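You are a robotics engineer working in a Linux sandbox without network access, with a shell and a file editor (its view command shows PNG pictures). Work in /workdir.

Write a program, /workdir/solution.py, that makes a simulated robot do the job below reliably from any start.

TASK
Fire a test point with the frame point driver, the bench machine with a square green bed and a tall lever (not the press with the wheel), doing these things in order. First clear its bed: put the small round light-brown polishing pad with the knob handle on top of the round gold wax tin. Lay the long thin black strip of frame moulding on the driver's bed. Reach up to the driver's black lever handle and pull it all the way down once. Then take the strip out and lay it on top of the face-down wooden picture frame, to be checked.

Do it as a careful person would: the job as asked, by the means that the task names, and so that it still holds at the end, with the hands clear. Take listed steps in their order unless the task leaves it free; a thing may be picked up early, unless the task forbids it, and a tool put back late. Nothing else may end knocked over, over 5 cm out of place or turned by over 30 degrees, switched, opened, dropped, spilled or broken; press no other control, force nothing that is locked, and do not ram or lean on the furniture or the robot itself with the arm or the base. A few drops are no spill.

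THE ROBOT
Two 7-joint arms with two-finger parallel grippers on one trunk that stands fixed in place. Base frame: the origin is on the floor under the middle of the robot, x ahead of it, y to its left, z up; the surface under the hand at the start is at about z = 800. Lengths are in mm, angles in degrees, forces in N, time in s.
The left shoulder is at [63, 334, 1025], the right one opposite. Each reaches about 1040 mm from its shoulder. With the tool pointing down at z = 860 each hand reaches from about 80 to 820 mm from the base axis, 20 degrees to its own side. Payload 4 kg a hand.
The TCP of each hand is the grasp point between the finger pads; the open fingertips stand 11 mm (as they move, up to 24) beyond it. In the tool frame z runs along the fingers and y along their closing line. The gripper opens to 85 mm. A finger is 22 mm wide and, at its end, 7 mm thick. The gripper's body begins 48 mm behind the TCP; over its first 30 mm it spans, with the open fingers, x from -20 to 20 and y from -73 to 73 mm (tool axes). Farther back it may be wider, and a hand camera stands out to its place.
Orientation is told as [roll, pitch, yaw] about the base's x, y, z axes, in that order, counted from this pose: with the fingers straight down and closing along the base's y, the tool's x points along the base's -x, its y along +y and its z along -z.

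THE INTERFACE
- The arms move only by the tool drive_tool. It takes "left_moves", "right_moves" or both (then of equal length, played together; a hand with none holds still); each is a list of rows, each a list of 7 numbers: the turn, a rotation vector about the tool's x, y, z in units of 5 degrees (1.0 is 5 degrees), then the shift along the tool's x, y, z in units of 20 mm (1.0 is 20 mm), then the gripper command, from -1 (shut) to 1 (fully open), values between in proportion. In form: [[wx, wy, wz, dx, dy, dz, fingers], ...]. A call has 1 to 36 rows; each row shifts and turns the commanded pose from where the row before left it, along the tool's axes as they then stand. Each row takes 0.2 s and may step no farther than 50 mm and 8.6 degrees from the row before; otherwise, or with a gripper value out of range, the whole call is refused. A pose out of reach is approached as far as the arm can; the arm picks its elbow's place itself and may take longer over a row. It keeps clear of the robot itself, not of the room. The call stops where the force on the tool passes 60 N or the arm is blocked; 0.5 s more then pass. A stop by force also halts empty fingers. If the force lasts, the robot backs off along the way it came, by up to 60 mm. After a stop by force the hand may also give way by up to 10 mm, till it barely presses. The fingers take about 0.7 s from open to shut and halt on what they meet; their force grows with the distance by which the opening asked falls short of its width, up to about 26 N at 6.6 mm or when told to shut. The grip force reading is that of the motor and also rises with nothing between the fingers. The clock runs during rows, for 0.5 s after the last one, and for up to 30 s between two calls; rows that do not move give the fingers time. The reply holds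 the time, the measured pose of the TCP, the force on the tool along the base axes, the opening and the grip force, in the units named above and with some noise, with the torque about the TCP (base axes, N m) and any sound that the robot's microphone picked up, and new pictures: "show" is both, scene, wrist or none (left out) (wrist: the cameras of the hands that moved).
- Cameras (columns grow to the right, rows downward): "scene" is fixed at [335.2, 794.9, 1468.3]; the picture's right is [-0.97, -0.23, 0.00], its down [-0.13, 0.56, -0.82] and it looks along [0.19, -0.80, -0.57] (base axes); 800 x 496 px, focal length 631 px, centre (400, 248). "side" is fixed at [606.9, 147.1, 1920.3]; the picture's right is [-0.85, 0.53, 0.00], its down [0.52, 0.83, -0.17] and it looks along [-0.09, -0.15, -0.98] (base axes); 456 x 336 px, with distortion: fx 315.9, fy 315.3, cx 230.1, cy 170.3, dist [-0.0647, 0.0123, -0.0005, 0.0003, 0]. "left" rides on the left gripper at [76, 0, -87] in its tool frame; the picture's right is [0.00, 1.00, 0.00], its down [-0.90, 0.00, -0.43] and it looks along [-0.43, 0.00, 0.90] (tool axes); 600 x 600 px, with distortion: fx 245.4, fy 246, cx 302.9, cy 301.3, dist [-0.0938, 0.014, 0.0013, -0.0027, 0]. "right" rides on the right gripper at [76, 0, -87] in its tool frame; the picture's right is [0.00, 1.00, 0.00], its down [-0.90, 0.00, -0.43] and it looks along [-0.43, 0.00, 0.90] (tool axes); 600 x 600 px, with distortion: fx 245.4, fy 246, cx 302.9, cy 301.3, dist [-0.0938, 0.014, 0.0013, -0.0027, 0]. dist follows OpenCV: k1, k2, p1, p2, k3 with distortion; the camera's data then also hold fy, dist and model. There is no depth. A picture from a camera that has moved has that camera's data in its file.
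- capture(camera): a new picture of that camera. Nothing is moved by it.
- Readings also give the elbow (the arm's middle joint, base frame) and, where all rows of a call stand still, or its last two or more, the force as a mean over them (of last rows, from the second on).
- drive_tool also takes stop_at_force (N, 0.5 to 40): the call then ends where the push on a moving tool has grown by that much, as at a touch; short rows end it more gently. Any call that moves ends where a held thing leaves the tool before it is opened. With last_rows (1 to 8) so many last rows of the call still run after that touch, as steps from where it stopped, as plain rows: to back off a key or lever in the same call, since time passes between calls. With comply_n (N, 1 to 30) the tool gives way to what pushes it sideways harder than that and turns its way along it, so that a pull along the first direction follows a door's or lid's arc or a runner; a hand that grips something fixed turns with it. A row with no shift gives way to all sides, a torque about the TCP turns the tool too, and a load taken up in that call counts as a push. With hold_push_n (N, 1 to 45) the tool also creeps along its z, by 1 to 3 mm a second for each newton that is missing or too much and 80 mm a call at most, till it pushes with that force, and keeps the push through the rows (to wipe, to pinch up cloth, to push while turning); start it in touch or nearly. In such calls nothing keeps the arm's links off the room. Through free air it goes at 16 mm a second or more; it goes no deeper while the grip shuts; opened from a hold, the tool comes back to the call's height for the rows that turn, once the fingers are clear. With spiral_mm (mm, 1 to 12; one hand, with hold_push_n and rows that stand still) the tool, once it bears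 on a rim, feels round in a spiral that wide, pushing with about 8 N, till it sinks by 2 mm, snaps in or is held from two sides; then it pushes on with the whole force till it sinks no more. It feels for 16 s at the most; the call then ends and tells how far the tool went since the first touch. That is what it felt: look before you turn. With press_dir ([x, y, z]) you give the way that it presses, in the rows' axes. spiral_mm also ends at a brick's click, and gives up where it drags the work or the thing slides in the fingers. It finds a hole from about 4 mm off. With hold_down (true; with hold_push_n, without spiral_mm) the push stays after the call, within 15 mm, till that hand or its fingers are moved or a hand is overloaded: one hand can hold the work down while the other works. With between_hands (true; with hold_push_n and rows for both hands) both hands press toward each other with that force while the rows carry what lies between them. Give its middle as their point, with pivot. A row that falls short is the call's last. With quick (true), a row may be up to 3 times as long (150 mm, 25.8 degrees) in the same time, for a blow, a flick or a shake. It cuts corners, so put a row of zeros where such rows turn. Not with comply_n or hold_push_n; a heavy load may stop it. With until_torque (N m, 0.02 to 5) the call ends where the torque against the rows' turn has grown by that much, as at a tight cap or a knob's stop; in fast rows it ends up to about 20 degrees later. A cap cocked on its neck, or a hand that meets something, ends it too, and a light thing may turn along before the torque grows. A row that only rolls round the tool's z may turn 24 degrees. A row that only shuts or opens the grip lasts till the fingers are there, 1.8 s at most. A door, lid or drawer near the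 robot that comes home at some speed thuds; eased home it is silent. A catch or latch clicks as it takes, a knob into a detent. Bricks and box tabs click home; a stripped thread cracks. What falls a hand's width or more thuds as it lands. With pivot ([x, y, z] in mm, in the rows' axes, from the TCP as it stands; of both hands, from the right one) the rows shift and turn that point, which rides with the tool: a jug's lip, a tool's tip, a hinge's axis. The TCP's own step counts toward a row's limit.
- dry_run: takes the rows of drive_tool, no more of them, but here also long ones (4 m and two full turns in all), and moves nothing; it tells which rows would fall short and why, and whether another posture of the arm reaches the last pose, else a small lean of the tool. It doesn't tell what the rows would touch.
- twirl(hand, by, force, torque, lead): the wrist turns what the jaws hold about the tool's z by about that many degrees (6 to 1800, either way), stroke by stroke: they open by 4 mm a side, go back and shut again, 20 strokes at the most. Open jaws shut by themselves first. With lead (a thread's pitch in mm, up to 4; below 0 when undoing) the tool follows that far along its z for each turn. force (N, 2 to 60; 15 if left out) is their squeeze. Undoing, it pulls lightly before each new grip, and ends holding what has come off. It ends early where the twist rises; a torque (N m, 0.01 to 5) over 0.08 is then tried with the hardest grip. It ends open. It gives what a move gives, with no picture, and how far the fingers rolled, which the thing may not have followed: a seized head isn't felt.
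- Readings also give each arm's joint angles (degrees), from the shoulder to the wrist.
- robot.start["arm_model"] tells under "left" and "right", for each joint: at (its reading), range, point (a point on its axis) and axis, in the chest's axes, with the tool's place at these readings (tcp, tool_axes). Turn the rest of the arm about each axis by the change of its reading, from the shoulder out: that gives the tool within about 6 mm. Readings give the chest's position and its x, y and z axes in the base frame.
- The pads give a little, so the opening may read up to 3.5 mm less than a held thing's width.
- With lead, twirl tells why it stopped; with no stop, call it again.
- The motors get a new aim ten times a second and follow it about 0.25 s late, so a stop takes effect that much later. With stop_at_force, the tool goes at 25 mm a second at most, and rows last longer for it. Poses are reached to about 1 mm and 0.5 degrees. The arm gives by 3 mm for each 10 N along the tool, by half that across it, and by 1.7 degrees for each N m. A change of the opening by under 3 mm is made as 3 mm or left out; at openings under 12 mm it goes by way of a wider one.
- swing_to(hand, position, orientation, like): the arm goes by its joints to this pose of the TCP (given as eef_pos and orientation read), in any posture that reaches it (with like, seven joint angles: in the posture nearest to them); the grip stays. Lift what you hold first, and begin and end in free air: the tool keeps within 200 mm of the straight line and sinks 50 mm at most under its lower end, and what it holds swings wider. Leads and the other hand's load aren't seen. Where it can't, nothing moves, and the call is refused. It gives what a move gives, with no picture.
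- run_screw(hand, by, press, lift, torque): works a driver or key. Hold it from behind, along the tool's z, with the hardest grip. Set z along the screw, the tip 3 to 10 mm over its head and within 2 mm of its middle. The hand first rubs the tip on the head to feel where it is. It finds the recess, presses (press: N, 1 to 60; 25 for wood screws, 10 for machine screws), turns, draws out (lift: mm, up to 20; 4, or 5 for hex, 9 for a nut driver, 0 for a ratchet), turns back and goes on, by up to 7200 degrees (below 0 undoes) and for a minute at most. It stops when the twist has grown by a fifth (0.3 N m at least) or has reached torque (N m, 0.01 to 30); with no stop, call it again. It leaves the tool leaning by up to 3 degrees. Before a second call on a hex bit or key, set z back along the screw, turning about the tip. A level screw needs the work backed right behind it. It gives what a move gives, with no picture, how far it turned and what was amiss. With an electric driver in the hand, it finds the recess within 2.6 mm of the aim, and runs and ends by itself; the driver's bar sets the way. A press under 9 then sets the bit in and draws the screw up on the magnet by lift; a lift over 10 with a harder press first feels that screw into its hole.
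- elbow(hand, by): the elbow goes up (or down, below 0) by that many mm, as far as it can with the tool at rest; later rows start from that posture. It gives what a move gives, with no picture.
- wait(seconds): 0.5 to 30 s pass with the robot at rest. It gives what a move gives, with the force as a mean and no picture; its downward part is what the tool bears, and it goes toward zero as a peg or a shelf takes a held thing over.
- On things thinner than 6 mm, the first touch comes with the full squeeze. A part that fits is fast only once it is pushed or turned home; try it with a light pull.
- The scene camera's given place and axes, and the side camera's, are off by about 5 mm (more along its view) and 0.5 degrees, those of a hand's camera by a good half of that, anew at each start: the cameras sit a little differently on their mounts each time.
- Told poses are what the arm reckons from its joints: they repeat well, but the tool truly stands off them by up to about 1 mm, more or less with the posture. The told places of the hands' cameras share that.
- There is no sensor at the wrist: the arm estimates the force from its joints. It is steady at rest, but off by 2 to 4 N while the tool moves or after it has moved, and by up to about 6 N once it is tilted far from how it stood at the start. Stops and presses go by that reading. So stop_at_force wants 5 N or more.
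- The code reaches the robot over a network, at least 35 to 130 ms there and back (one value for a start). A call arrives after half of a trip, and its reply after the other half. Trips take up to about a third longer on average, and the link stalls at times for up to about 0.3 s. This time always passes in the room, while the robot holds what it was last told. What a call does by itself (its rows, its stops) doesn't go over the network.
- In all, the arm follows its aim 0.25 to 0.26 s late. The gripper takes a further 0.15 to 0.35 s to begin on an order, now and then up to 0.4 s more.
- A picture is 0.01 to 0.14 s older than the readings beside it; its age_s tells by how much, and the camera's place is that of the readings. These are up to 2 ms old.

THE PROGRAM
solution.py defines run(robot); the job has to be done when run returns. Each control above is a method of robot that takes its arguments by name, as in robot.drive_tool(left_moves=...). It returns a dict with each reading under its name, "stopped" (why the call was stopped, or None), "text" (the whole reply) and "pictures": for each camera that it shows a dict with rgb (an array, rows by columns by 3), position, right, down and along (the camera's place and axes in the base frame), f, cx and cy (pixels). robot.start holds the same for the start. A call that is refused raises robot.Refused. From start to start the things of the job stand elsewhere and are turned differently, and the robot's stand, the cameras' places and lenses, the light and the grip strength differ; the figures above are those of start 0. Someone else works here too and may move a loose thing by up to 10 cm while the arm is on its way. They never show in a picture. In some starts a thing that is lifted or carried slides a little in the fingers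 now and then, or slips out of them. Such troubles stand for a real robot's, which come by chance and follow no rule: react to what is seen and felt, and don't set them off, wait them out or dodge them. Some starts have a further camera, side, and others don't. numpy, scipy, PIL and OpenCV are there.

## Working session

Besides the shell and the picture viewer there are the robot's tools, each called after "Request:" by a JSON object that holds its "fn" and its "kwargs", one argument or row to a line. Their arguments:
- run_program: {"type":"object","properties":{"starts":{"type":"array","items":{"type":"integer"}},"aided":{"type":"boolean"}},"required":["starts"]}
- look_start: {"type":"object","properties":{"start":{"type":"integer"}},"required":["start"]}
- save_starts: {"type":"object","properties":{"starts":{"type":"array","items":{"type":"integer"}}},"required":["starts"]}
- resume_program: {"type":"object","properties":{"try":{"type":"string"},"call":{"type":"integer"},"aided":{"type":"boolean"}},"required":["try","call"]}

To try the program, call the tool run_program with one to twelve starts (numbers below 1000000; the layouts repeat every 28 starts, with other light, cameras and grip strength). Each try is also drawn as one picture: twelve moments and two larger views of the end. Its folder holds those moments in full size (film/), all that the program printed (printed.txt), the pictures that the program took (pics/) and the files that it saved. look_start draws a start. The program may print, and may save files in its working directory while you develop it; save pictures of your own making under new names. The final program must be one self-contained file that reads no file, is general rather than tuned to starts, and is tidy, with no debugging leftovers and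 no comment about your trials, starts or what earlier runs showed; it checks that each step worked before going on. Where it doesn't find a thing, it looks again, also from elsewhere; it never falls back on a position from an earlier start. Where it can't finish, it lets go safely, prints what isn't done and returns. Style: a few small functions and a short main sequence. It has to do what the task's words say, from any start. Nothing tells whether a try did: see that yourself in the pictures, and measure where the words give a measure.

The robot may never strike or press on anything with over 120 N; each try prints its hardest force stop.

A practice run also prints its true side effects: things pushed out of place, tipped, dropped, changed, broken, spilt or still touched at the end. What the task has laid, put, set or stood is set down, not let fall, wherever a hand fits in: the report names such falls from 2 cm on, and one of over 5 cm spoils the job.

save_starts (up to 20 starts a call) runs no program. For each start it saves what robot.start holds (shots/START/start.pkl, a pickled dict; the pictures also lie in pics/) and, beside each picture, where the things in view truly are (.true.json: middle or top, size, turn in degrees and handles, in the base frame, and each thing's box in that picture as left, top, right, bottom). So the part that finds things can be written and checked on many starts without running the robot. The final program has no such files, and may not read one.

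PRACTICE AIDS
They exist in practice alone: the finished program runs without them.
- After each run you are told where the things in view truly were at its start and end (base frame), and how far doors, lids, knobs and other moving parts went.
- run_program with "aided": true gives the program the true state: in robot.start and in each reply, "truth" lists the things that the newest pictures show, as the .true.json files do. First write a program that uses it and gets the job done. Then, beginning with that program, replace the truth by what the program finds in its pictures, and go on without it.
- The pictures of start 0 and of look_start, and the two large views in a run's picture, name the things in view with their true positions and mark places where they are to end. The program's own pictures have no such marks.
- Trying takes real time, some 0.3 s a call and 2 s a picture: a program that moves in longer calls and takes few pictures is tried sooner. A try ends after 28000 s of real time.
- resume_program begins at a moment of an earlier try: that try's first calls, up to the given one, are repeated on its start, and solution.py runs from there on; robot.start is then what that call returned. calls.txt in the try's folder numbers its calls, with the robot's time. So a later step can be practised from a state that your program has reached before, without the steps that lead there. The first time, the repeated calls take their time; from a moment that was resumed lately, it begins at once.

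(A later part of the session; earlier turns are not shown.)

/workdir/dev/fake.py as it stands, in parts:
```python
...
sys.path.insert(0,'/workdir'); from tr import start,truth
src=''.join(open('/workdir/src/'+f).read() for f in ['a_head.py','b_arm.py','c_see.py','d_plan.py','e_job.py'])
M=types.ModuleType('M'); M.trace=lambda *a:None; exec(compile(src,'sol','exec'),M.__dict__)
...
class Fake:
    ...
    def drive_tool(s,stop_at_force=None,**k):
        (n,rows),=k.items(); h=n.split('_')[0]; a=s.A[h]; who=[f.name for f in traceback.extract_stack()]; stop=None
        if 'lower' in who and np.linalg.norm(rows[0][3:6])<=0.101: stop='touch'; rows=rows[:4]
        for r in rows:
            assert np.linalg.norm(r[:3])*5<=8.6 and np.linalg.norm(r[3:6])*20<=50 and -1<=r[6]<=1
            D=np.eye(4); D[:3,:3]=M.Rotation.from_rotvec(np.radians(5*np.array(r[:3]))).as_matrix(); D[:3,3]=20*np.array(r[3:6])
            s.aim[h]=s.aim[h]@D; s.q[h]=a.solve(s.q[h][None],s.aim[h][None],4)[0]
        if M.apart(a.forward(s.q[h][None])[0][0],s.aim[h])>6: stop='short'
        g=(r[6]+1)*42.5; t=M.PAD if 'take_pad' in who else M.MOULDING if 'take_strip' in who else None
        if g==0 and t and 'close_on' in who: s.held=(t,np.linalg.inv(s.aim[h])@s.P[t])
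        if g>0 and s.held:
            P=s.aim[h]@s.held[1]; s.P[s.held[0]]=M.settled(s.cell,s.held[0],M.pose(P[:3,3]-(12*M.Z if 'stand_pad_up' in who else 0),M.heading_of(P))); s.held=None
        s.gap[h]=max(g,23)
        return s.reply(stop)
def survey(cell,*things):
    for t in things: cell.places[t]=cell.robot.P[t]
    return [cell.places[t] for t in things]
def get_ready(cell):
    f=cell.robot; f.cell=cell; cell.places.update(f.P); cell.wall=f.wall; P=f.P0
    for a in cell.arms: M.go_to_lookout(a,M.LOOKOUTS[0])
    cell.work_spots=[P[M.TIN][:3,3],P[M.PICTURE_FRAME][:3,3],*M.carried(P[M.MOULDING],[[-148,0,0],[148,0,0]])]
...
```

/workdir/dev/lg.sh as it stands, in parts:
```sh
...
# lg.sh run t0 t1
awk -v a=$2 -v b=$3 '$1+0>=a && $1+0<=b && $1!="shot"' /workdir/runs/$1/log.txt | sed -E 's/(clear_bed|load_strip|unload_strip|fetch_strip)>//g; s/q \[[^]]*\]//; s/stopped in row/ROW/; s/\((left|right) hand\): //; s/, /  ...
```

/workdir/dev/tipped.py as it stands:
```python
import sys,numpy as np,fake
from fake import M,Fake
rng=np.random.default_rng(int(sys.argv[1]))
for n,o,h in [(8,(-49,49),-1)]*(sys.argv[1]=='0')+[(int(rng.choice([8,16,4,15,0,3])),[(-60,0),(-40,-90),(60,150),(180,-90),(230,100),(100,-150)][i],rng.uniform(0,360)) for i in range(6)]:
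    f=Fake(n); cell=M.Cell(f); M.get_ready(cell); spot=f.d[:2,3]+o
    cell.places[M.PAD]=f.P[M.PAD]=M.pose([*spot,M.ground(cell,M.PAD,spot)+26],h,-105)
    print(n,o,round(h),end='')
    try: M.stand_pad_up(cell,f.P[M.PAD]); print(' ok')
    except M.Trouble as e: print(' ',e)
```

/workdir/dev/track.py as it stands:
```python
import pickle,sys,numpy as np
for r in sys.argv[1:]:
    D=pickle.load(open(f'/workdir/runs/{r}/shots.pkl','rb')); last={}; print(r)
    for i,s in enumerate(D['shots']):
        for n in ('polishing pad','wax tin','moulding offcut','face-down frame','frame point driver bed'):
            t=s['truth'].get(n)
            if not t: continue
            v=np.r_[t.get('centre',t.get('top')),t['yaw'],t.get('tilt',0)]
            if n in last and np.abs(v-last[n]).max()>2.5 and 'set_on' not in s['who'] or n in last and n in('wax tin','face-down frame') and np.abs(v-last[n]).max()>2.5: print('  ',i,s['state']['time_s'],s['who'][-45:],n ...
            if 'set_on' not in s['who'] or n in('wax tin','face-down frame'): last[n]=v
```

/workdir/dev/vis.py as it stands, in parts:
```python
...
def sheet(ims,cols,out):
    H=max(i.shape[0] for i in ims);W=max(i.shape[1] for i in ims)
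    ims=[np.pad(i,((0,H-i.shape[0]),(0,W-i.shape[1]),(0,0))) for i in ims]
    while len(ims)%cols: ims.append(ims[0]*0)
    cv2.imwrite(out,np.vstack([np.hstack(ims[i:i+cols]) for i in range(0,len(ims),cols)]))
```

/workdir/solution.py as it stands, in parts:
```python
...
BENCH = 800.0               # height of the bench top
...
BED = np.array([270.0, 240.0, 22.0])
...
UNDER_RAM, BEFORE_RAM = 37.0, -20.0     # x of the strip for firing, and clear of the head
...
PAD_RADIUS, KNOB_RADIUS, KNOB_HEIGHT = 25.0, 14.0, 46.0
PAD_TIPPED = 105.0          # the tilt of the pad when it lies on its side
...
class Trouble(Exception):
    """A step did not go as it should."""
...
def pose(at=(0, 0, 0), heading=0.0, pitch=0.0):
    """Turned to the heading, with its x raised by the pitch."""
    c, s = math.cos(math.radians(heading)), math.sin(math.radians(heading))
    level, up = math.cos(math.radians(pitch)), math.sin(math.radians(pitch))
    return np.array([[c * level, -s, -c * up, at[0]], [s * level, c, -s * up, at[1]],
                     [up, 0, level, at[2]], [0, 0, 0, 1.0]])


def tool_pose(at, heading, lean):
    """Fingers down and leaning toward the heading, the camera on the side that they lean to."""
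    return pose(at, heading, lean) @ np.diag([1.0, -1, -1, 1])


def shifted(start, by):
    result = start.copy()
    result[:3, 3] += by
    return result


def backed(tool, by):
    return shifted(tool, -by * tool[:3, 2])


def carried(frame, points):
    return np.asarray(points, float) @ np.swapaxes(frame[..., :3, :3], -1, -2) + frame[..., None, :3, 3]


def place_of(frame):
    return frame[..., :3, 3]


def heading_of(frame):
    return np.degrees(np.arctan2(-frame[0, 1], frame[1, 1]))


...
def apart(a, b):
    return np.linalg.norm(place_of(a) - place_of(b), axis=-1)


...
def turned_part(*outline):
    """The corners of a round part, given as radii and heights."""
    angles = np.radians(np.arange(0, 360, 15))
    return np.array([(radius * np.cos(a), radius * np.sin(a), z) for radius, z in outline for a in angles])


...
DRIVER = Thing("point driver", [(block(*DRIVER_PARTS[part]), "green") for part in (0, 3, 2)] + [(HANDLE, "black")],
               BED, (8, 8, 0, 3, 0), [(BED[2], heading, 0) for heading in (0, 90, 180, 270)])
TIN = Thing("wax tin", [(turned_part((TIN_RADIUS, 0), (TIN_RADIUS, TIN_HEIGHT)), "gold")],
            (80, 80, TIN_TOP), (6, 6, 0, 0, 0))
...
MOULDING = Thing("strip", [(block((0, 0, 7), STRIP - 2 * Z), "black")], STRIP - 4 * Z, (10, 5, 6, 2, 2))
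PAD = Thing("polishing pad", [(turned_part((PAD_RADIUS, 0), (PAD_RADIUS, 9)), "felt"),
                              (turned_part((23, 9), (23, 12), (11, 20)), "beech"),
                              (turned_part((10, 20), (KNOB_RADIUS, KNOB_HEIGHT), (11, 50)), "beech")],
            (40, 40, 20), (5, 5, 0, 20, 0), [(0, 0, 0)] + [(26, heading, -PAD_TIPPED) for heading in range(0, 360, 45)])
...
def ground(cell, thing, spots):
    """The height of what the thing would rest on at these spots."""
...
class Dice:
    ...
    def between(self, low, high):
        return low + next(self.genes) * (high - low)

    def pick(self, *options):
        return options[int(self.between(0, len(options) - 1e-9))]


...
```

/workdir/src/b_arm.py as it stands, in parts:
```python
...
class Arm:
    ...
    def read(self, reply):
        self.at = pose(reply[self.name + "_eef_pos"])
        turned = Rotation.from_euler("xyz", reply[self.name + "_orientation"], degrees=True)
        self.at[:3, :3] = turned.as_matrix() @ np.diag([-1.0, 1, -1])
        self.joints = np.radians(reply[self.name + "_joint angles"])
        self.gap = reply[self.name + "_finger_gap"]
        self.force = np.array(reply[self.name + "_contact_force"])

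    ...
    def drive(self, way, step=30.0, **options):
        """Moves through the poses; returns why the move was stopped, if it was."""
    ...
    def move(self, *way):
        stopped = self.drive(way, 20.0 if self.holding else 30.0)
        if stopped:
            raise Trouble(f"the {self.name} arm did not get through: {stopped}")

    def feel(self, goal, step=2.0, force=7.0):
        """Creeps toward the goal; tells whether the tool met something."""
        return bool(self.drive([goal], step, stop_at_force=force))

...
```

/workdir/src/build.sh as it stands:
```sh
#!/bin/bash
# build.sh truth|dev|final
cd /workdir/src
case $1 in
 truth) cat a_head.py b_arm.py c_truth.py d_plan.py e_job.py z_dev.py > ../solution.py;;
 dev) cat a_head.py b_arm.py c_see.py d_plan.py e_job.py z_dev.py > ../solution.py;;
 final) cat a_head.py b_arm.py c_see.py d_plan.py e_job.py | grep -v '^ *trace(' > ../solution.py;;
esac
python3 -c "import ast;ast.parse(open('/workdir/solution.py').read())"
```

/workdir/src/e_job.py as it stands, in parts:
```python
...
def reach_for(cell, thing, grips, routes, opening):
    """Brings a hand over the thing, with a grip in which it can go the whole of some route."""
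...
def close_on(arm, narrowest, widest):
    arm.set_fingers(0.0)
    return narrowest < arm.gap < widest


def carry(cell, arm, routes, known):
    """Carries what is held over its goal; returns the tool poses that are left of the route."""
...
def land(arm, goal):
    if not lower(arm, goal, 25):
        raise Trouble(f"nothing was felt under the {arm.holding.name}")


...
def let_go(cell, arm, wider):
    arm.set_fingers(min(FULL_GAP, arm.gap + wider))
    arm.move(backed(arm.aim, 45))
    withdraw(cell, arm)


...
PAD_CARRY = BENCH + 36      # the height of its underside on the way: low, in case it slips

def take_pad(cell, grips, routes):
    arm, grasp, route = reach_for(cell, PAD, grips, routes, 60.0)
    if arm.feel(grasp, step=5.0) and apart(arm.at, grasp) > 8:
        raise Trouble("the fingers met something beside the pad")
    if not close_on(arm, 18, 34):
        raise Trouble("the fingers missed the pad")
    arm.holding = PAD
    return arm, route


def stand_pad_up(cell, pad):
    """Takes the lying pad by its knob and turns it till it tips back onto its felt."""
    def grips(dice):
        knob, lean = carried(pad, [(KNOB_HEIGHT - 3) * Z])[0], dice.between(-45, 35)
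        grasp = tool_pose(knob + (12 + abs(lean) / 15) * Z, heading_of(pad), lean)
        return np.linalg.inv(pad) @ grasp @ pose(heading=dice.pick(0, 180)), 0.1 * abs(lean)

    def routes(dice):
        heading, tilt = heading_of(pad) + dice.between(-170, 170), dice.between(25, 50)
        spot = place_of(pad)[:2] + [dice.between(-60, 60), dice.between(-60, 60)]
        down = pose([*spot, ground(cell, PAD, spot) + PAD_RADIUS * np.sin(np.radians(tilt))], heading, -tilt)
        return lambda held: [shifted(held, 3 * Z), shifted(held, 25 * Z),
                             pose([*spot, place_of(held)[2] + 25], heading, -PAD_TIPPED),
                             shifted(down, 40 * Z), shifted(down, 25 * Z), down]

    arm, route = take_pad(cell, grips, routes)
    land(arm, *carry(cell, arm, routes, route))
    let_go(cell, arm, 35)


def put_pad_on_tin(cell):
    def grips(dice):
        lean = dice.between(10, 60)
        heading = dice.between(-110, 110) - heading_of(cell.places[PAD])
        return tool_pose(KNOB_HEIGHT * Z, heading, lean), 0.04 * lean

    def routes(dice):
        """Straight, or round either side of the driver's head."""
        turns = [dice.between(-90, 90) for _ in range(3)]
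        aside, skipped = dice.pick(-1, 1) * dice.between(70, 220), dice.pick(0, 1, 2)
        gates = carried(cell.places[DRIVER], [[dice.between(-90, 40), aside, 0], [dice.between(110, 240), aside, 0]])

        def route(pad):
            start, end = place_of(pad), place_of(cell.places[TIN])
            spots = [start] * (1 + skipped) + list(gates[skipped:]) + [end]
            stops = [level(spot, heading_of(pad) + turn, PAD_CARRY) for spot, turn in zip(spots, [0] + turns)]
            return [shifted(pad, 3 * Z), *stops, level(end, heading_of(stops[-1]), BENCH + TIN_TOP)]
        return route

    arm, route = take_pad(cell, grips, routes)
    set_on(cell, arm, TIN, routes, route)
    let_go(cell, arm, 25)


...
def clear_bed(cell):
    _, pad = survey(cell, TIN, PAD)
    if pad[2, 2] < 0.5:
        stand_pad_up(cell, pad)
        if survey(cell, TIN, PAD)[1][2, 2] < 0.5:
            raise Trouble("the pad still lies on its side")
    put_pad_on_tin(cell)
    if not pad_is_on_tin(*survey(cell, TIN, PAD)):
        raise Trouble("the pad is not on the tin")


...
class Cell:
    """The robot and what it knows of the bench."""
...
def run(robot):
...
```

Request:
{"fn": "run_program", "kwargs": {
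  "starts": [101,102,103,104,105,106,107,108,109,110],
  "aided": true
}}

```text
start 101: the program ran to its end; ended at 251 s after 111 calls; force stops 0; side effects: none; picture: runs/022_start101/film.png
truly, at the start (base frame, mm): polishing pad middle [460.0, -250.0, 847.0], turned 90.0 degrees; wax tin middle [830.0, -200.0, 808.0], turned 90.0 degrees; moulding offcut middle [648.0, 211.0, 808.0], turned 90.0 degrees; frame point driver bed top [519.0, -220.0, 822.0], turned -90.0 degrees; frame point driver lever middle [575.0, -220.0, 1050.0], turned to -0.0 degrees (shut 0.0, open 62.0); face-down frame middle [450.0, 50.0, 808.0], turned -88.0 degrees; warped book middle [470.0, 330.0, 815.0], turned -90.0 degrees; bag sealer arm middle [524.0, 588.0, 959.0], turned to -0.0 degrees (shut 0.0, open 28.0); bag sealer power switch middle [450.0, 542.0, 870.0], turned to -7.0 degrees (shut -7.0, open 7.0); bag sealer middle [530.0, 630.0, 847.0], turned -90.0 degrees; warped book middle [690.0, 330.0, 815.0], turned -86.0 degrees
truly, at the end (base frame, mm): polishing pad middle [835.0, -198.0, 838.0], turned 121.0 degrees; wax tin middle [830.0, -200.0, 808.0], turned 90.0 degrees; moulding offcut middle [448.0, 50.0, 824.0], turned -35.0 degrees; frame point driver bed top [519.0, -220.0, 822.0], turned -90.0 degrees; frame point driver lever middle [575.0, -220.0, 1050.0], turned to -0.0 degrees (shut 0.0, open 62.0); face-down frame middle [450.0, 50.0, 808.0], turned -88.0 degrees
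truly, parts that move: frame point driver lever turns from 0 (shut) to 62 (open) degrees: -0 at the start, -0 to 62 on the way, -0 at the end; bag sealer arm turns from 0 (shut) to 28 (open) degrees: -0 at the start, -0 to -0 on the way, -0 at the end; bag sealer power switch turns from -7 (shut) to 7 (open) degrees: -7 at the start, -7 to -7 on the way, -7 at the end; frame point driver ram slides from 0 (shut) to 30 (open) mm: -0 at the start, -0 to 14.3 on the way, -0 at the end; book press wheel turns from 0 (shut) to 1800 (open) degrees: 0 at the start, 0 to 0 on the way, 0 at the end; book press platen slides from 0 (shut) to 60 (open) mm: -0 at the start, -0 to -0 on the way, -0 at the end
Done: the point is fired, the pad is on the tin and the strip lies on the frame.

start 102: the program ran to its end; ended at 240 s after 111 calls; force stops 0; side effects: none; picture: runs/022_start102/film.png
truly, at the start (base frame, mm): polishing pad middle [360.0, -250.0, 847.0], turned 90.0 degrees; wax tin middle [730.0, -200.0, 808.0], turned 90.0 degrees; moulding offcut middle [548.0, 211.0, 808.0], turned 90.0 degrees; frame point driver bed top [419.0, -220.0, 822.0], turned -90.0 degrees; frame point driver lever middle [475.0, -220.0, 1050.0], turned to -0.0 degrees (shut 0.0, open 62.0); face-down frame middle [350.0, 50.0, 808.0], turned -88.0 degrees; bag sealer arm middle [424.0, 588.0, 959.0], turned to -0.0 degrees (shut 0.0, open 28.0); warped book middle [370.0, 330.0, 815.0], turned -90.0 degrees; bag sealer power switch middle [350.0, 542.0, 870.0], turned to -7.0 degrees (shut -7.0, open 7.0); warped book middle [590.0, 330.0, 815.0], turned -86.0 degrees; bag sealer middle [430.0, 630.0, 847.0], turned -90.0 degrees; frame point driver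 ram middle [482.0, -220.0, 863.0], slid to -0.0 (shut 0.0, open 30.0)
truly, at the end (base frame, mm): polishing pad middle [734.0, -202.0, 838.0], turned 87.0 degrees; wax tin middle [730.0, -200.0, 808.0], turned 90.0 degrees; moulding offcut middle [350.0, 52.0, 824.0], turned -36.0 degrees; frame point driver bed top [419.0, -220.0, 822.0], turned -90.0 degrees; frame point driver lever middle [475.0, -220.0, 1050.0], turned to -0.0 degrees (shut 0.0, open 62.0); face-down frame middle [350.0, 50.0, 808.0], turned -88.0 degrees; book press wheel middle [410.0, -607.0, 1024.0], turned to 0.0 degrees (shut 0.0, open 1800.0); frame point driver ram middle [482.0, -220.0, 863.0], slid to -0.0 (shut 0.0, open 30.0)
truly, parts that move: frame point driver lever turns from 0 (shut) to 62 (open) degrees: -0 at the start, -0 to 62 on the way, -0 at the end; bag sealer arm turns from 0 (shut) to 28 (open) degrees: -0 at the start, -0 to -0 on the way, -0 at the end; bag sealer power switch turns from -7 (shut) to 7 (open) degrees: -7 at the start, -7 to -7 on the way, -7 at the end; frame point driver ram slides from 0 (shut) to 30 (open) mm: -0 at the start, -0 to 14.3 on the way, -0 at the end; book press wheel turns from 0 (shut) to 1800 (open) degrees: 0 at the start, 0 to 0 on the way, 0 at the end; book press platen slides from 0 (shut) to 60 (open) mm: -0 at the start, -0 to -0 on the way, -0 at the end
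Done: the point is fired, the pad is on the tin and the strip lies on the frame.

start 103: the program ran to its end; ended at 287 s after 127 calls; force stops 0; side effects: none; picture: runs/022_start103/film.png
truly, at the start (base frame, mm): polishing pad middle [410.0, -200.0, 847.0], turned 90.0 degrees; wax tin middle [780.0, -150.0, 808.0], turned 90.0 degrees; moulding offcut middle [598.0, 261.0, 808.0], turned 90.0 degrees; frame point driver bed top [469.0, -170.0, 822.0], turned -90.0 degrees; frame point driver lever middle [525.0, -170.0, 1050.0], turned to -0.0 degrees (shut 0.0, open 62.0); face-down frame middle [400.0, 100.0, 808.0], turned -88.0 degrees
truly, at the end (base frame, mm): polishing pad middle [780.0, -147.0, 838.0], turned 112.0 degrees; wax tin middle [780.0, -150.0, 808.0], turned 90.0 degrees; moulding offcut middle [395.0, 99.0, 824.0], turned -34.0 degrees; frame point driver bed top [469.0, -170.0, 822.0], turned -90.0 degrees; frame point driver lever middle [525.0, -170.0, 1050.0], turned to -0.0 degrees (shut 0.0, open 62.0); face-down frame middle [400.0, 100.0, 808.0], turned -88.0 degrees; book press wheel middle [460.0, -557.0, 1024.0], turned to 0.0 degrees (shut 0.0, open 1800.0)
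truly, parts that move: frame point driver lever turns from 0 (shut) to 62 (open) degrees: -0 at the start, -0 to 62 on the way, -0 at the end; frame point driver ram slides from 0 (shut) to 30 (open) mm: -0 at the start, -0 to 14.3 on the way, -0 at the end; book press wheel turns from 0 (shut) to 1800 (open) degrees: 0 at the start, 0 to 0 on the way, 0 at the end; book press platen slides from 0 (shut) to 60 (open) mm: -0 at the start, -0 to -0 on the way, -0 at the end; bag sealer arm turns from 0 (shut) to 28 (open) degrees: -0 at the start, -0 to -0 on the way, -0 at the end; bag sealer power switch turns from -7 (shut) to 7 (open) degrees: -7 at the start, -7 to -7 on the way, -7 at the end
load strip: the strip slipped out of the fingers
Done: the point is fired, the pad is on the tin and the strip lies on the frame.

start 104: the program ran to its end; ended at 289 s after 126 calls; force stops 0; side effects: none; picture: runs/022_start104/film.png
truly, at the start (base frame, mm): polishing pad middle [410.0, -250.0, 847.0], turned 90.0 degrees; wax tin middle [780.0, -200.0, 808.0], turned 90.0 degrees; moulding offcut middle [598.0, 211.0, 808.0], turned 90.0 degrees; frame point driver bed top [469.0, -220.0, 822.0], turned -90.0 degrees; frame point driver lever middle [525.0, -220.0, 1050.0], turned to -0.0 degrees (shut 0.0, open 62.0); face-down frame middle [400.0, 50.0, 808.0], turned -88.0 degrees; bag sealer arm middle [474.0, 588.0, 959.0], turned to -0.0 degrees (shut 0.0, open 28.0); warped book middle [420.0, 330.0, 815.0], turned -90.0 degrees; warped book middle [640.0, 330.0, 815.0], turned -86.0 degrees; bag sealer power switch middle [400.0, 542.0, 870.0], turned to -7.0 degrees (shut -7.0, open 7.0); bag sealer middle [480.0, 630.0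, 847.0], turned -90.0 degrees; unmounted print middle [805.0, 330.0, 800.0], turned -87.0 degrees
truly, at the end (base frame, mm): polishing pad middle [782.0, -199.0, 838.0], turned 128.0 degrees; wax tin middle [780.0, -200.0, 808.0], turned 90.0 degrees; moulding offcut middle [399.0, 52.0, 824.0], turned -35.0 degrees; frame point driver bed top [469.0, -220.0, 822.0], turned -90.0 degrees; frame point driver lever middle [525.0, -220.0, 1050.0], turned to -0.0 degrees (shut 0.0, open 62.0); face-down frame middle [400.0, 50.0, 808.0], turned -88.0 degrees
truly, parts that move: frame point driver lever turns from 0 (shut) to 62 (open) degrees: -0 at the start, -0 to 62 on the way, -0 at the end; bag sealer arm turns from 0 (shut) to 28 (open) degrees: -0 at the start, -0 to -0 on the way, -0 at the end; bag sealer power switch turns from -7 (shut) to 7 (open) degrees: -7 at the start, -7 to -7 on the way, -7 at the end; frame point driver ram slides from 0 (shut) to 30 (open) mm: -0 at the start, -0 to 14.3 on the way, -0 at the end; book press wheel turns from 0 (shut) to 1800 (open) degrees: 0 at the start, 0 to 0 on the way, 0 at the end; book press platen slides from 0 (shut) to 60 (open) mm: -0 at the start, -0 to -0 on the way, -0 at the end
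unload strip: the strip slipped out of the fingers
Done: the point is fired, the pad is on the tin and the strip lies on the frame.

start 105: the program ran to its end; ended at 279 s after 127 calls; force stops 0; side effects: none; picture: runs/022_start105/film.png
truly, at the start (base frame, mm): polishing pad middle [410.0, -250.0, 847.0], turned 90.0 degrees; wax tin middle [780.0, -200.0, 808.0], turned 90.0 degrees; moulding offcut middle [598.0, 211.0, 808.0], turned 90.0 degrees; frame point driver bed top [469.0, -220.0, 822.0], turned -90.0 degrees; frame point driver lever middle [525.0, -220.0, 1050.0], turned to -0.0 degrees (shut 0.0, open 62.0); face-down frame middle [400.0, 50.0, 808.0], turned -88.0 degrees
truly, at the end (base frame, mm): polishing pad middle [782.0, -202.0, 838.0], turned 126.0 degrees; wax tin middle [780.0, -200.0, 808.0], turned 90.0 degrees; moulding offcut middle [400.0, 51.0, 824.0], turned -33.0 degrees; frame point driver bed top [469.0, -220.0, 822.0], turned -90.0 degrees; frame point driver lever middle [525.0, -220.0, 1050.0], turned to -0.0 degrees (shut 0.0, open 62.0); face-down frame middle [400.0, 50.0, 808.0], turned -88.0 degrees
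truly, parts that move: frame point driver lever turns from 0 (shut) to 62 (open) degrees: -0 at the start, -0 to 62 on the way, -0 at the end; bag sealer arm turns from 0 (shut) to 28 (open) degrees: -0 at the start, -0 to -0 on the way, -0 at the end; frame point driver ram slides from 0 (shut) to 30 (open) mm: -0 at the start, -0 to 14.3 on the way, -0 at the end; book press wheel turns from 0 (shut) to 1800 (open) degrees: 0 at the start, 0 to 0 on the way, 0 at the end; book press platen slides from 0 (shut) to 60 (open) mm: -0 at the start, -0 to -0 on the way, -0 at the end; bag sealer power switch turns from -7 (shut) to 7 (open) degrees: -7 at the start, -7 to -7 on the way, -7 at the end
load strip: the fingers missed the strip
Done: the point is fired, the pad is on the tin and the strip lies on the frame.

start 106: the program ran to its end; ended at 239 s after 110 calls; force stops 0; side effects: none; picture: runs/022_start106/film.png
truly, at the start (base frame, mm): polishing pad middle [410.0, -250.0, 847.0], turned 90.0 degrees; wax tin middle [780.0, -200.0, 808.0], turned 90.0 degrees; moulding offcut middle [598.0, 211.0, 808.0], turned 90.0 degrees; frame point driver bed top [469.0, -220.0, 822.0], turned -90.0 degrees; frame point driver lever middle [525.0, -220.0, 1050.0], turned to -0.0 degrees (shut 0.0, open 62.0); face-down frame middle [400.0, 50.0, 808.0], turned -88.0 degrees; bag sealer arm middle [474.0, 588.0, 959.0], turned to -0.0 degrees (shut 0.0, open 28.0); warped book middle [420.0, 330.0, 815.0], turned -90.0 degrees; warped book middle [640.0, 330.0, 815.0], turned -86.0 degrees; bag sealer power switch middle [400.0, 542.0, 870.0], turned to -7.0 degrees (shut -7.0, open 7.0); bag sealer middle [480.0, 630.0, 847.0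], turned -90.0 degrees; unmounted print middle [805.0, 330.0, 800.0], turned -87.0 degrees
truly, at the end (base frame, mm): polishing pad middle [782.0, -203.0, 838.0], turned 130.0 degrees; wax tin middle [780.0, -200.0, 808.0], turned 90.0 degrees; moulding offcut middle [399.0, 51.0, 824.0], turned -34.0 degrees; frame point driver bed top [469.0, -220.0, 822.0], turned -90.0 degrees; frame point driver lever middle [525.0, -220.0, 1050.0], turned to -0.0 degrees (shut 0.0, open 62.0); face-down frame middle [400.0, 50.0, 808.0], turned -88.0 degrees
truly, parts that move: frame point driver lever turns from 0 (shut) to 62 (open) degrees: -0 at the start, -0 to 62 on the way, -0 at the end; bag sealer arm turns from 0 (shut) to 28 (open) degrees: -0 at the start, -0 to -0 on the way, -0 at the end; bag sealer power switch turns from -7 (shut) to 7 (open) degrees: -7 at the start, -7 to -7 on the way, -7 at the end; frame point driver ram slides from 0 (shut) to 30 (open) mm: -0 at the start, -0 to 14.3 on the way, -0 at the end; book press wheel turns from 0 (shut) to 1800 (open) degrees: 0 at the start, 0 to 0 on the way, 0 at the end; book press platen slides from 0 (shut) to 60 (open) mm: -0 at the start, -0 to -0 on the way, -0 at the end
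Done: the point is fired, the pad is on the tin and the strip lies on the frame.

start 107: the program ran to its end; ended at 395 s after 155 calls; force stops 0; side effects: wax pad tipped; picture: runs/022_start107/film.png
truly, at the start (base frame, mm): polishing pad middle [510.0, -300.0, 847.0], turned 90.0 degrees; wax tin middle [880.0, -250.0, 808.0], turned 90.0 degrees; moulding offcut middle [698.0, 161.0, 808.0], turned 90.0 degrees; frame point driver bed top [569.0, -270.0, 822.0], turned -90.0 degrees; frame point driver lever middle [625.0, -270.0, 1050.0], turned to -0.0 degrees (shut 0.0, open 62.0); face-down frame middle [500.0, 0.0, 808.0], turned -88.0 degrees
truly, at the end (base frame, mm): polishing pad middle [611.0, -128.0, 820.0], turned 56.0 degrees; wax tin middle [880.0, -250.0, 808.0], turned 90.0 degrees; moulding offcut middle [698.0, 161.0, 808.0], turned 90.0 degrees; frame point driver bed top [569.0, -270.0, 822.0], turned -90.0 degrees; frame point driver lever middle [625.0, -270.0, 1050.0], turned to -0.0 degrees (shut 0.0, open 62.0); face-down frame middle [500.0, 0.0, 808.0], turned -88.0 degrees
truly, parts that move: frame point driver lever turns from 0 (shut) to 62 (open) degrees: -0 at the start, -0 to -0 on the way, -0 at the end; bag sealer arm turns from 0 (shut) to 28 (open) degrees: -0 at the start, -0 to -0 on the way, -0 at the end; bag sealer power switch turns from -7 (shut) to 7 (open) degrees: -7 at the start, -7 to -7 on the way, -7 at the end; frame point driver ram slides from 0 (shut) to 30 (open) mm: -0 at the start, -0 to -0 on the way, -0 at the end; book press wheel turns from 0 (shut) to 1800 (open) degrees: 0 at the start, 0 to 0 on the way, 0 at the end; book press platen slides from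 0 (shut) to 60 (open) mm: -0 at the start, -0 to -0 on the way, -0 at the end
clear bed: the polishing pad slipped out of the fingers
clear bed: the fingers met something beside the pad
clear bed: the fingers met something beside the pad
clear bed: the fingers met something beside the pad
clear bed: the fingers met something beside the pad
clear bed: the fingers met something beside the pad
clear bed: the fingers met something beside the pad
clear bed: the fingers met something beside the pad
clear bed: the fingers met something beside the pad
clear bed: the fingers met something beside the pad
clear bed: the fingers met something beside the pad
clear bed: the fingers met something beside the pad
Not done: clear bed, load strip, pull lever, unload strip, check pad

start 108: the program ran to its end; ended at 244 s after 111 calls; force stops 0; side effects: none; picture: runs/022_start108/film.png
truly, at the start (base frame, mm): polishing pad middle [410.0, -250.0, 847.0], turned 90.0 degrees; wax tin middle [780.0, -200.0, 808.0], turned 90.0 degrees; moulding offcut middle [598.0, 211.0, 808.0], turned 90.0 degrees; frame point driver bed top [469.0, -220.0, 822.0], turned -90.0 degrees; frame point driver lever middle [525.0, -220.0, 1050.0], turned to -0.0 degrees (shut 0.0, open 62.0); face-down frame middle [400.0, 50.0, 808.0], turned -88.0 degrees; warped book middle [420.0, 330.0, 815.0], turned -90.0 degrees; bag sealer arm middle [474.0, 588.0, 959.0], turned to -0.0 degrees (shut 0.0, open 28.0); bag sealer power switch middle [400.0, 542.0, 870.0], turned to -7.0 degrees (shut -7.0, open 7.0); warped book middle [640.0, 330.0, 815.0], turned -86.0 degrees; bag sealer middle [480.0, 630.0, 847.0], turned -90.0 degrees
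truly, at the end (base frame, mm): polishing pad middle [779.0, -197.0, 838.0], turned 128.0 degrees; wax tin middle [780.0, -200.0, 808.0], turned 90.0 degrees; moulding offcut middle [396.0, 47.0, 824.0], turned -36.0 degrees; frame point driver bed top [469.0, -220.0, 822.0], turned -90.0 degrees; frame point driver lever middle [525.0, -220.0, 1050.0], turned to -0.0 degrees (shut 0.0, open 62.0); face-down frame middle [400.0, 50.0, 808.0], turned -88.0 degrees
truly, parts that move: frame point driver lever turns from 0 (shut) to 62 (open) degrees: -0 at the start, -0 to 62 on the way, -0 at the end; bag sealer arm turns from 0 (shut) to 28 (open) degrees: -0 at the start, -0 to -0 on the way, -0 at the end; bag sealer power switch turns from -7 (shut) to 7 (open) degrees: -7 at the start, -7 to -7 on the way, -7 at the end; frame point driver ram slides from 0 (shut) to 30 (open) mm: -0 at the start, -0 to 14.3 on the way, -0 at the end; book press wheel turns from 0 (shut) to 1800 (open) degrees: 0 at the start, 0 to 0 on the way, 0 at the end; book press platen slides from 0 (shut) to 60 (open) mm: -0 at the start, -0 to -0 on the way, -0 at the end
Done: the point is fired, the pad is on the tin and the strip lies on the frame.

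start 109: the program ran to its end; ended at 396 s after 170 calls; force stops 0; side effects: none; picture: runs/022_start109/film.png
truly, at the start (base frame, mm): polishing pad middle [460.0, -250.0, 847.0], turned 90.0 degrees; wax tin middle [830.0, -200.0, 808.0], turned 90.0 degrees; moulding offcut middle [648.0, 211.0, 808.0], turned 90.0 degrees; frame point driver bed top [519.0, -220.0, 822.0], turned -90.0 degrees; frame point driver lever middle [575.0, -220.0, 1050.0], turned to -0.0 degrees (shut 0.0, open 62.0); face-down frame middle [450.0, 50.0, 808.0], turned -88.0 degrees; warped book middle [470.0, 330.0, 815.0], turned -90.0 degrees; bag sealer arm middle [524.0, 588.0, 959.0], turned to -0.0 degrees (shut 0.0, open 28.0); bag sealer power switch middle [450.0, 542.0, 870.0], turned to -7.0 degrees (shut -7.0, open 7.0); bag sealer middle [530.0, 630.0, 847.0], turned -90.0 degrees; warped book middle [690.0, 330.0, 815.0], turned -86.0 degrees
truly, at the end (base frame, mm): polishing pad middle [834.0, -198.0, 838.0], turned -79.0 degrees; wax tin middle [830.0, -200.0, 808.0], turned 90.0 degrees; moulding offcut middle [452.0, 54.0, 824.0], turned -37.0 degrees; frame point driver bed top [519.0, -220.0, 822.0], turned -90.0 degrees; frame point driver lever middle [575.0, -220.0, 1050.0], turned to -0.0 degrees (shut 0.0, open 62.0); face-down frame middle [450.0, 50.0, 808.0], turned -88.0 degrees
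truly, parts that move: frame point driver lever turns from 0 (shut) to 62 (open) degrees: -0 at the start, -0 to 62 on the way, -0 at the end; bag sealer arm turns from 0 (shut) to 28 (open) degrees: -0 at the start, -0 to -0 on the way, -0 at the end; bag sealer power switch turns from -7 (shut) to 7 (open) degrees: -7 at the start, -7 to -7 on the way, -7 at the end; frame point driver ram slides from 0 (shut) to 30 (open) mm: -0 at the start, -0 to 14.3 on the way, -0 at the end; book press wheel turns from 0 (shut) to 1800 (open) degrees: 0 at the start, 0 to 0 on the way, 0 at the end; book press platen slides from 0 (shut) to 60 (open) mm: -0 at the start, -0 to -0 on the way, -0 at the end
clear bed: the polishing pad slipped out of the fingers
clear bed: the pad still lies on its side
Done: the point is fired, the pad is on the tin and the strip lies on the frame.

start 110: the program ran to its end; ended at 272 s after 119 calls; force stops 0; side effects: none; picture: runs/022_start110/film.png
truly, at the start (base frame, mm): polishing pad middle [410.0, -300.0, 847.0], turned 90.0 degrees; wax tin middle [780.0, -250.0, 808.0], turned 90.0 degrees; moulding offcut middle [598.0, 161.0, 808.0], turned 90.0 degrees; frame point driver bed top [469.0, -270.0, 822.0], turned -90.0 degrees; frame point driver lever middle [525.0, -270.0, 1050.0], turned to -0.0 degrees (shut 0.0, open 62.0); face-down frame middle [400.0, 0.0, 808.0], turned -88.0 degrees; bag sealer arm middle [474.0, 538.0, 959.0], turned to -0.0 degrees (shut 0.0, open 28.0); bag sealer power switch middle [400.0, 492.0, 870.0], turned to -7.0 degrees (shut -7.0, open 7.0); warped book middle [420.0, 280.0, 815.0], turned -90.0 degrees; bag sealer middle [480.0, 580.0, 847.0], turned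 -90.0 degrees; warped book middle [640.0, 280.0, 815.0], turned -86.0 degrees
truly, at the end (base frame, mm): polishing pad middle [779.0, -248.0, 838.0], turned 63.0 degrees; wax tin middle [780.0, -250.0, 808.0], turned 90.0 degrees; moulding offcut middle [401.0, 0.0, 824.0], turned -37.0 degrees; frame point driver bed top [469.0, -270.0, 822.0], turned -90.0 degrees; frame point driver lever middle [525.0, -270.0, 1050.0], turned to -0.0 degrees (shut 0.0, open 62.0); face-down frame middle [400.0, 0.0, 808.0], turned -88.0 degrees
truly, parts that move: frame point driver lever turns from 0 (shut) to 62 (open) degrees: -0 at the start, -0 to 62 on the way, -0 at the end; bag sealer arm turns from 0 (shut) to 28 (open) degrees: -0 at the start, -0 to -0 on the way, -0 at the end; bag sealer power switch turns from -7 (shut) to 7 (open) degrees: -7 at the start, -7 to -7 on the way, -7 at the end; frame point driver ram slides from 0 (shut) to 30 (open) mm: -0 at the start, -0 to 14.3 on the way, -0 at the end; book press wheel turns from 0 (shut) to 1800 (open) degrees: 0 at the start, 0 to 0 on the way, 0 at the end; book press platen slides from 0 (shut) to 60 (open) mm: -0 at the start, -0 to -0 on the way, -0 at the end
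clear bed: the polishing pad has moved
Done: the point is fired, the pad is on the tin and the strip lies on the frame.
```

```bash
cd /workdir; python3 dev/track.py 022_start107 022_start109 | grep -v offcut; for R in 022_start107 022_start109; do grep -hE '^(find pol|again pol)' runs/$R/log.txt | cut -c1-80 | sed -n 3,7p; grep -E 'carry>move|stand_pad.*(feel|close_on)' runs/$R/log.txt | grep -v shot | sed -E 's/q \[[^]]*\]//; s/clear_bed>//; s/, / /g; s/stopped in row/ROW/' | cut -c1-150 | sed -n 2,7p; done; cd dev; python3 - <<'E'
import ev,vis,numpy as np,cv2
ims=[]
for r in ('022_start107','022_start109'):
    D=ev.data.run(r); S=[s for s in D['shots'] if 'stand_pad' in s['who']][:2]
    ims+=[cv2.resize((255*(s['pic']['rgb'][120:480,120:480,::-1]/255)**.7).astype(np.uint8),(300,300)) for s in S]
vis.sheet(ims,4,'/tmp/a.png')
E
```

```text
022_start107
   14 80.8 clear_bed>survey polishing pad [611, -128, 820, 56, 105]
022_start109
   14 75.3 clear_bed>survey polishing pad [476, -126, 842, -116, 105]
   17 120.3 clear_bed>survey polishing pad [462, -47, 828, -165, 83]
   22 163.7 clear_bed>survey polishing pad [526, -3, 841, -134, 0]
   28 235.2 clear_bed>survey polishing pad [834, -198, 838, -79, 0]
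find polishing pad 0.61 [ 589.4 -118.4  826. ] -18.6 -105.0
again polishing pad 0.75 [ 588.6 -117.8  826. ] -21.8 -105.0
find polishing pad 0.63 [ 589.1 -118.5  826. ] -18.7 -105.0
again polishing pad 0.74 [ 589.5 -118.6  826. ] -22.1 -105.0
find polishing pad 0.67 [ 589.5 -118.6  826. ] -18.2 -105.0
68.8 put_pad_on_tin>set_on>carry>move right [689.7 -177.9 881.7] [0.4 49.9 105.3]  F [-1.4 0.2 0.7] gap 0.0 ROW 17 (right hand): the held thing left t
100.6 stand_pad_up>take_pad>feel left [627.4 -135.4 842.2] [0.4 10.9 158.1]  F [-0.6 1.5 1.2] gap 60.5 ROW 12 (left hand): the force on the tool chang
127.9 stand_pad_up>take_pad>feel right [625.6 -132.8 842.8] [-0.2 11.8 157.8]  F [-1.4 0.7 2.5] gap 60.5 ROW 11 (right hand): the force on the tool ch
158.0 stand_pad_up>take_pad>feel right [625.1 -134.1 842.4] [0.1 8.8 158.1]  F [-0.1 0.0 2.7] gap 60.5 ROW 11 (right hand): the force on the tool chan
186.3 stand_pad_up>take_pad>feel left [624.0 -131.8 841.9] [0.2 8.7 158.1]  F [0.2 0.5 1.8] gap 60.5 ROW 11 (left hand): the force on the tool changed
215.3 stand_pad_up>take_pad>feel right [628.2 -133.9 842.4] [0.1 9.3 158.0]  F [0.6 1.0 2.5] gap 60.5 ROW 11 (right hand): the force on the tool chang
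find polishing pad 0.55 [ 478.6 -146.9  848. ] 96.4 -105.0
again polishing pad 0.85 [ 479.6 -147.9  848. ] 101.0 -105.0
find polishing pad 0.53 [460.6 -63.5 842. ] 86.3 -105.0
find polishing pad 0.53 [460.8 -65.4 842. ] 85.2 -105.0
again polishing pad 0.61 [465.  -72.3 842. ] 94.0 -105.0
65.2 put_pad_on_tin>set_on>carry>move left [478.4 -105.4 881.7] [-0.1 50.8 111.7]  F [2.1 -2.7 -3.2] gap 0.0 ROW 9 (left hand): the held thing left th
94.8 stand_pad_up>take_pad>feel left [472.2 -106.2 849.2] [0.0 4.6 101.1]  F [0.2 -2.7 -0.5] gap 60.0  
96.2 stand_pad_up>take_pad>close_on>set_fingers left [472.3 -106.5 849.4] [0.0 4.6 101.1]  F [1.1 -2.1 -0.2] gap 28.7  
98.2 stand_pad_up>carry>move left [472.4 -106.5 874.1] [0.0 4.6 101.1]  F [0.6 -1.7 0.0] gap 28.7  
105.3 stand_pad_up>carry>move left [439.9 -134.5 901.0] [0.1 -50.3 -129.3]  F [3.5 -2.2 -4.1] gap 28.7  
106.7 stand_pad_up>land>lower>feel left [439.5 -134.6 884.0] [0.0 -50.2 -129.3]  F [2.8 -3.9 -3.7] gap 28.7  
```

View /tmp/a.png

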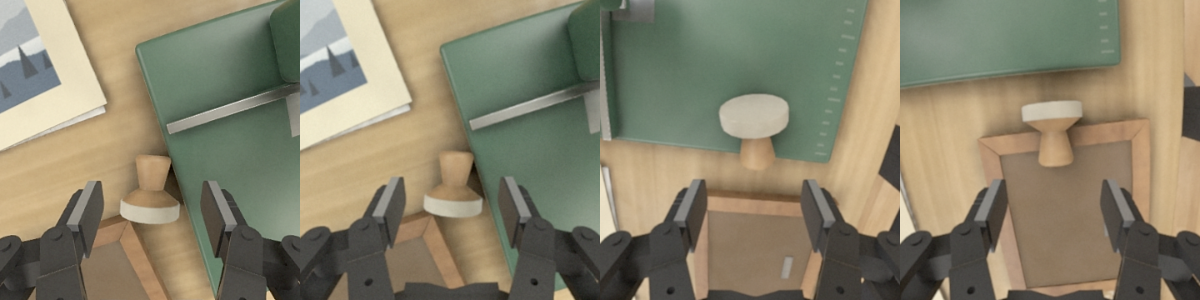

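```bash
cd /workdir; python3 - <<'E'
def sub(f,a,b):
    p='/workdir/src/'+f; s=open(p).read(); assert s.count(a)==1,(f,a,s.count(a)); open(p,'w').write(s.replace(a,b))
p='/workdir/src/e_job.py'; s=open(p).read()
a=s.index('def take_pad('); b=s.index('def put_pad_on_tin(')
s=s[:a]+'''def take_pad(cell, grips, routes, width):
    arm, grasp, route = reach_for(cell, PAD, grips, routes, width + 20)
    if arm.feel(grasp, step=4.0):
        if apart(arm.at, grasp) > 18:
            raise Trouble("the fingers met something beside the pad")
        arm.move(shifted(arm.aim, 3 * Z))
    if not close_on(arm, width - 8, width + 5):
        raise Trouble("the fingers missed the pad")
    arm.holding = PAD
    return arm, route


def flat_spots(cell, near):
    """Spots on the bench, or on the bed before the head, with no edge round them."""
    spots = (near + turned_part(*[(radius, 0) for radius in range(0, 160, 25)]))[:, :2]
    heights = ground(cell, PAD, spots[:, None] + turned_part((0, 0), (25, 0), (55, 0))[:, :2])
    depth = (spots - place_of(cell.places[DRIVER])[:2]) @ cell.places[DRIVER][:2, 0]
    on_bench = (heights == BENCH).all(1) & (depth > -BED[0] / 3) & (spots[:, 0] < cell.wall - 80)
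    return spots[on_bench | (heights == BENCH + BED[2]).all(1) & (depth < BEFORE_RAM)]


def stand_pad_up(cell, pad):
    """Takes the lying pad across its disc and turns it so far that it tips back onto its felt."""
    def grips(dice):
        lean = dice.between(-45, 35)
        grasp = backed(tool_pose(carried(pad, [5 * Z])[0], heading_of(pad), lean), 11)
        return np.linalg.inv(pad) @ grasp @ pose(heading=dice.pick(0, 180)), 0.1 * abs(lean)

    def routes(dice):
        heading, tilt, spot = heading_of(pad) + dice.between(-170, 170), dice.between(38, 48), dice.pick(*spots)
        down = pose([*spot, ground(cell, PAD, spot) + PAD_RADIUS * np.sin(np.radians(tilt))], heading, -tilt)
        height = max(place_of(pad)[2] + 16, PAD_CARRY + PAD_RADIUS)
        return lambda held: [shifted(held, 3 * Z), shifted(held, (height - place_of(held)[2]) * Z),
                             pose([*spot, height], heading, -PAD_TIPPED),
                             pose([*spot, height], heading, -tilt), shifted(down, 15 * Z), down]

    spots = flat_spots(cell, place_of(pad))
    arm, route = take_pad(cell, grips, routes, 2 * PAD_RADIUS)
    land(arm, *carry(cell, arm, routes, route))
    let_go(cell, arm, 30)


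'''+s[b:]
s=s.replace('''    arm, route = take_pad(cell, grips, routes)
    set_on''','''    arm, route = take_pad(cell, grips, routes, 2 * KNOB_RADIUS)
    set_on''')
s=s.replace("return tool_pose(KNOB_HEIGHT * Z, heading, lean), 0.04 * lean","return backed(tool_pose(KNOB_HEIGHT * Z, heading, lean), 4), 0.04 * lean")
open(p,'w').write(s)
sub('b_arm.py',"stopped = self.drive(way, 20.0 if self.holding else 30.0)","stopped = self.drive(way, {PAD: 10.0, MOULDING: 20.0}.get(self.holding, 30.0))")
sub('e_job.py','''    _, pad = survey(cell, TIN, PAD)
    if pad[2, 2] < 0.5:
        stand_pad_up(cell, pad)
        if survey(cell, TIN, PAD)[1][2, 2] < 0.5:
            raise''','''    _, pad = survey(cell, TIN, PAD)
    if pad[2, 2] < 0.5:
        stand_pad_up(cell, pad)
        if survey(cell, PAD)[0][2, 2] < 0.5:
            raise''')
E
grep -E ' (80)\.. s' runs/022_start107/calls.txt;  grep -E ' (75)\.. s' runs/022_start109/calls.txt
cat > src/x_res.py <<'E'

def hint(cell):
    cell.places[PAD] = pose([620, -140, 800], 0, 0)
RESUME = ('022_start107', [get_ready, hint, clear_bed])
E
src/build.sh dev; cat src/x_res.py >> solution.py
sed -i 's/s.gap\[h\]=max(g,23)/s.gap[h]=max(g,50 if "stand_pad_up" in who else 23)/' dev/fake.py; cd dev; export OMP_NUM_THREADS=1; python3 tipped.py 0 > /tmp/ba.txt 2>&1 & python3 tipped.py 1; wait; cat /tmp/ba.txt
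```

```text
34 80.8 s swing_to
35 80.9 s capture
34 75.3 s swing_to
35 75.3 s capture
36 75.5 s capture
4 (-60, 0) 342 | r 12/5 l12 ok
15 (-40, -90) 52 | r 14/5 l8 ok
0 (60, 150) 112 | l 0/5 l12 ok
3 (180, -90) 152  no clear way was found
16 (230, 100) 147 | l 0/7 l27 ok
0 (100, -150) 198  no clear way was found
8 (-49, 49) -1 | r 18/5 l12 ok
3 (-60, 0) 97 | r 4/7 l43 ok
15 (-40, -90) 15 | r 10/5 l10 ok
8 (60, 150) 293 | l 13/5 l4 ok
8 (180, -90) 329 | r 15/4 l1 ok
15 (230, 100) 263  no clear way was found
15 (100, -150) 196  no clear way was found
```

```bash
cd /workdir/dev; cat > tip2.py <<'E'
import sys,numpy as np,fake
from fake import M,Fake
reh=M.rehearse
for n,o,h in [[(3,(180,-90),152),(0,(100,-150),198)],[(15,(230,100),263),(15,(100,-150),196)]][int(sys.argv[1])]:
    for legs in (3,5,6,10):
        f=Fake(n); cell=M.Cell(f); M.get_ready(cell); spot=f.d[:2,3]+o
        cell.places[M.PAD]=f.P[M.PAD]=M.pose([*spot,M.ground(cell,M.PAD,spot)+26],h,-105)
        M.rehearse=lambda cell,arm,plans,j,**k: reh(cell,arm,[p._replace(way=p.way[:legs]) for p in plans],j,**k)
        M.look_again=lambda *a:False
        print(n,o,h,legs,end='')
        try: M.stand_pad_up(cell,f.P[M.PAD])
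        except M.Trouble as e: print(' ',str(e)[:8])
E
export OMP_NUM_THREADS=1; python3 tip2.py 0 > /tmp/ba.txt 2>&1 & python3 tip2.py 1; wait; cat /tmp/ba.txt
```

```text
15 (230, 100) 263 3  no clear
15 (230, 100) 263 5  no clear
15 (230, 100) 263 6  no clear
15 (230, 100) 263 10  no clear
15 (100, -150) 196 3 | r 14/5 l10  the poli
15 (100, -150) 196 5 | r 28/5 l11  the poli
15 (100, -150) 196 6 | r 34/6 l10  the poli
15 (100, -150) 196 10  no clear
3 (180, -90) 152 3 | r 0/3 l2  the poli
3 (180, -90) 152 5 | r 0/3 l3  the poli
3 (180, -90) 152 6 | r 0/3 l1  the poli
3 (180, -90) 152 10  no clear
0 (100, -150) 198 3 | r 12/5 l13  the poli
0 (100, -150) 198 5 | r 25/5 l14  the poli
0 (100, -150) 198 6 | r 32/6 l11  the poli
0 (100, -150) 198 10  no clear
```

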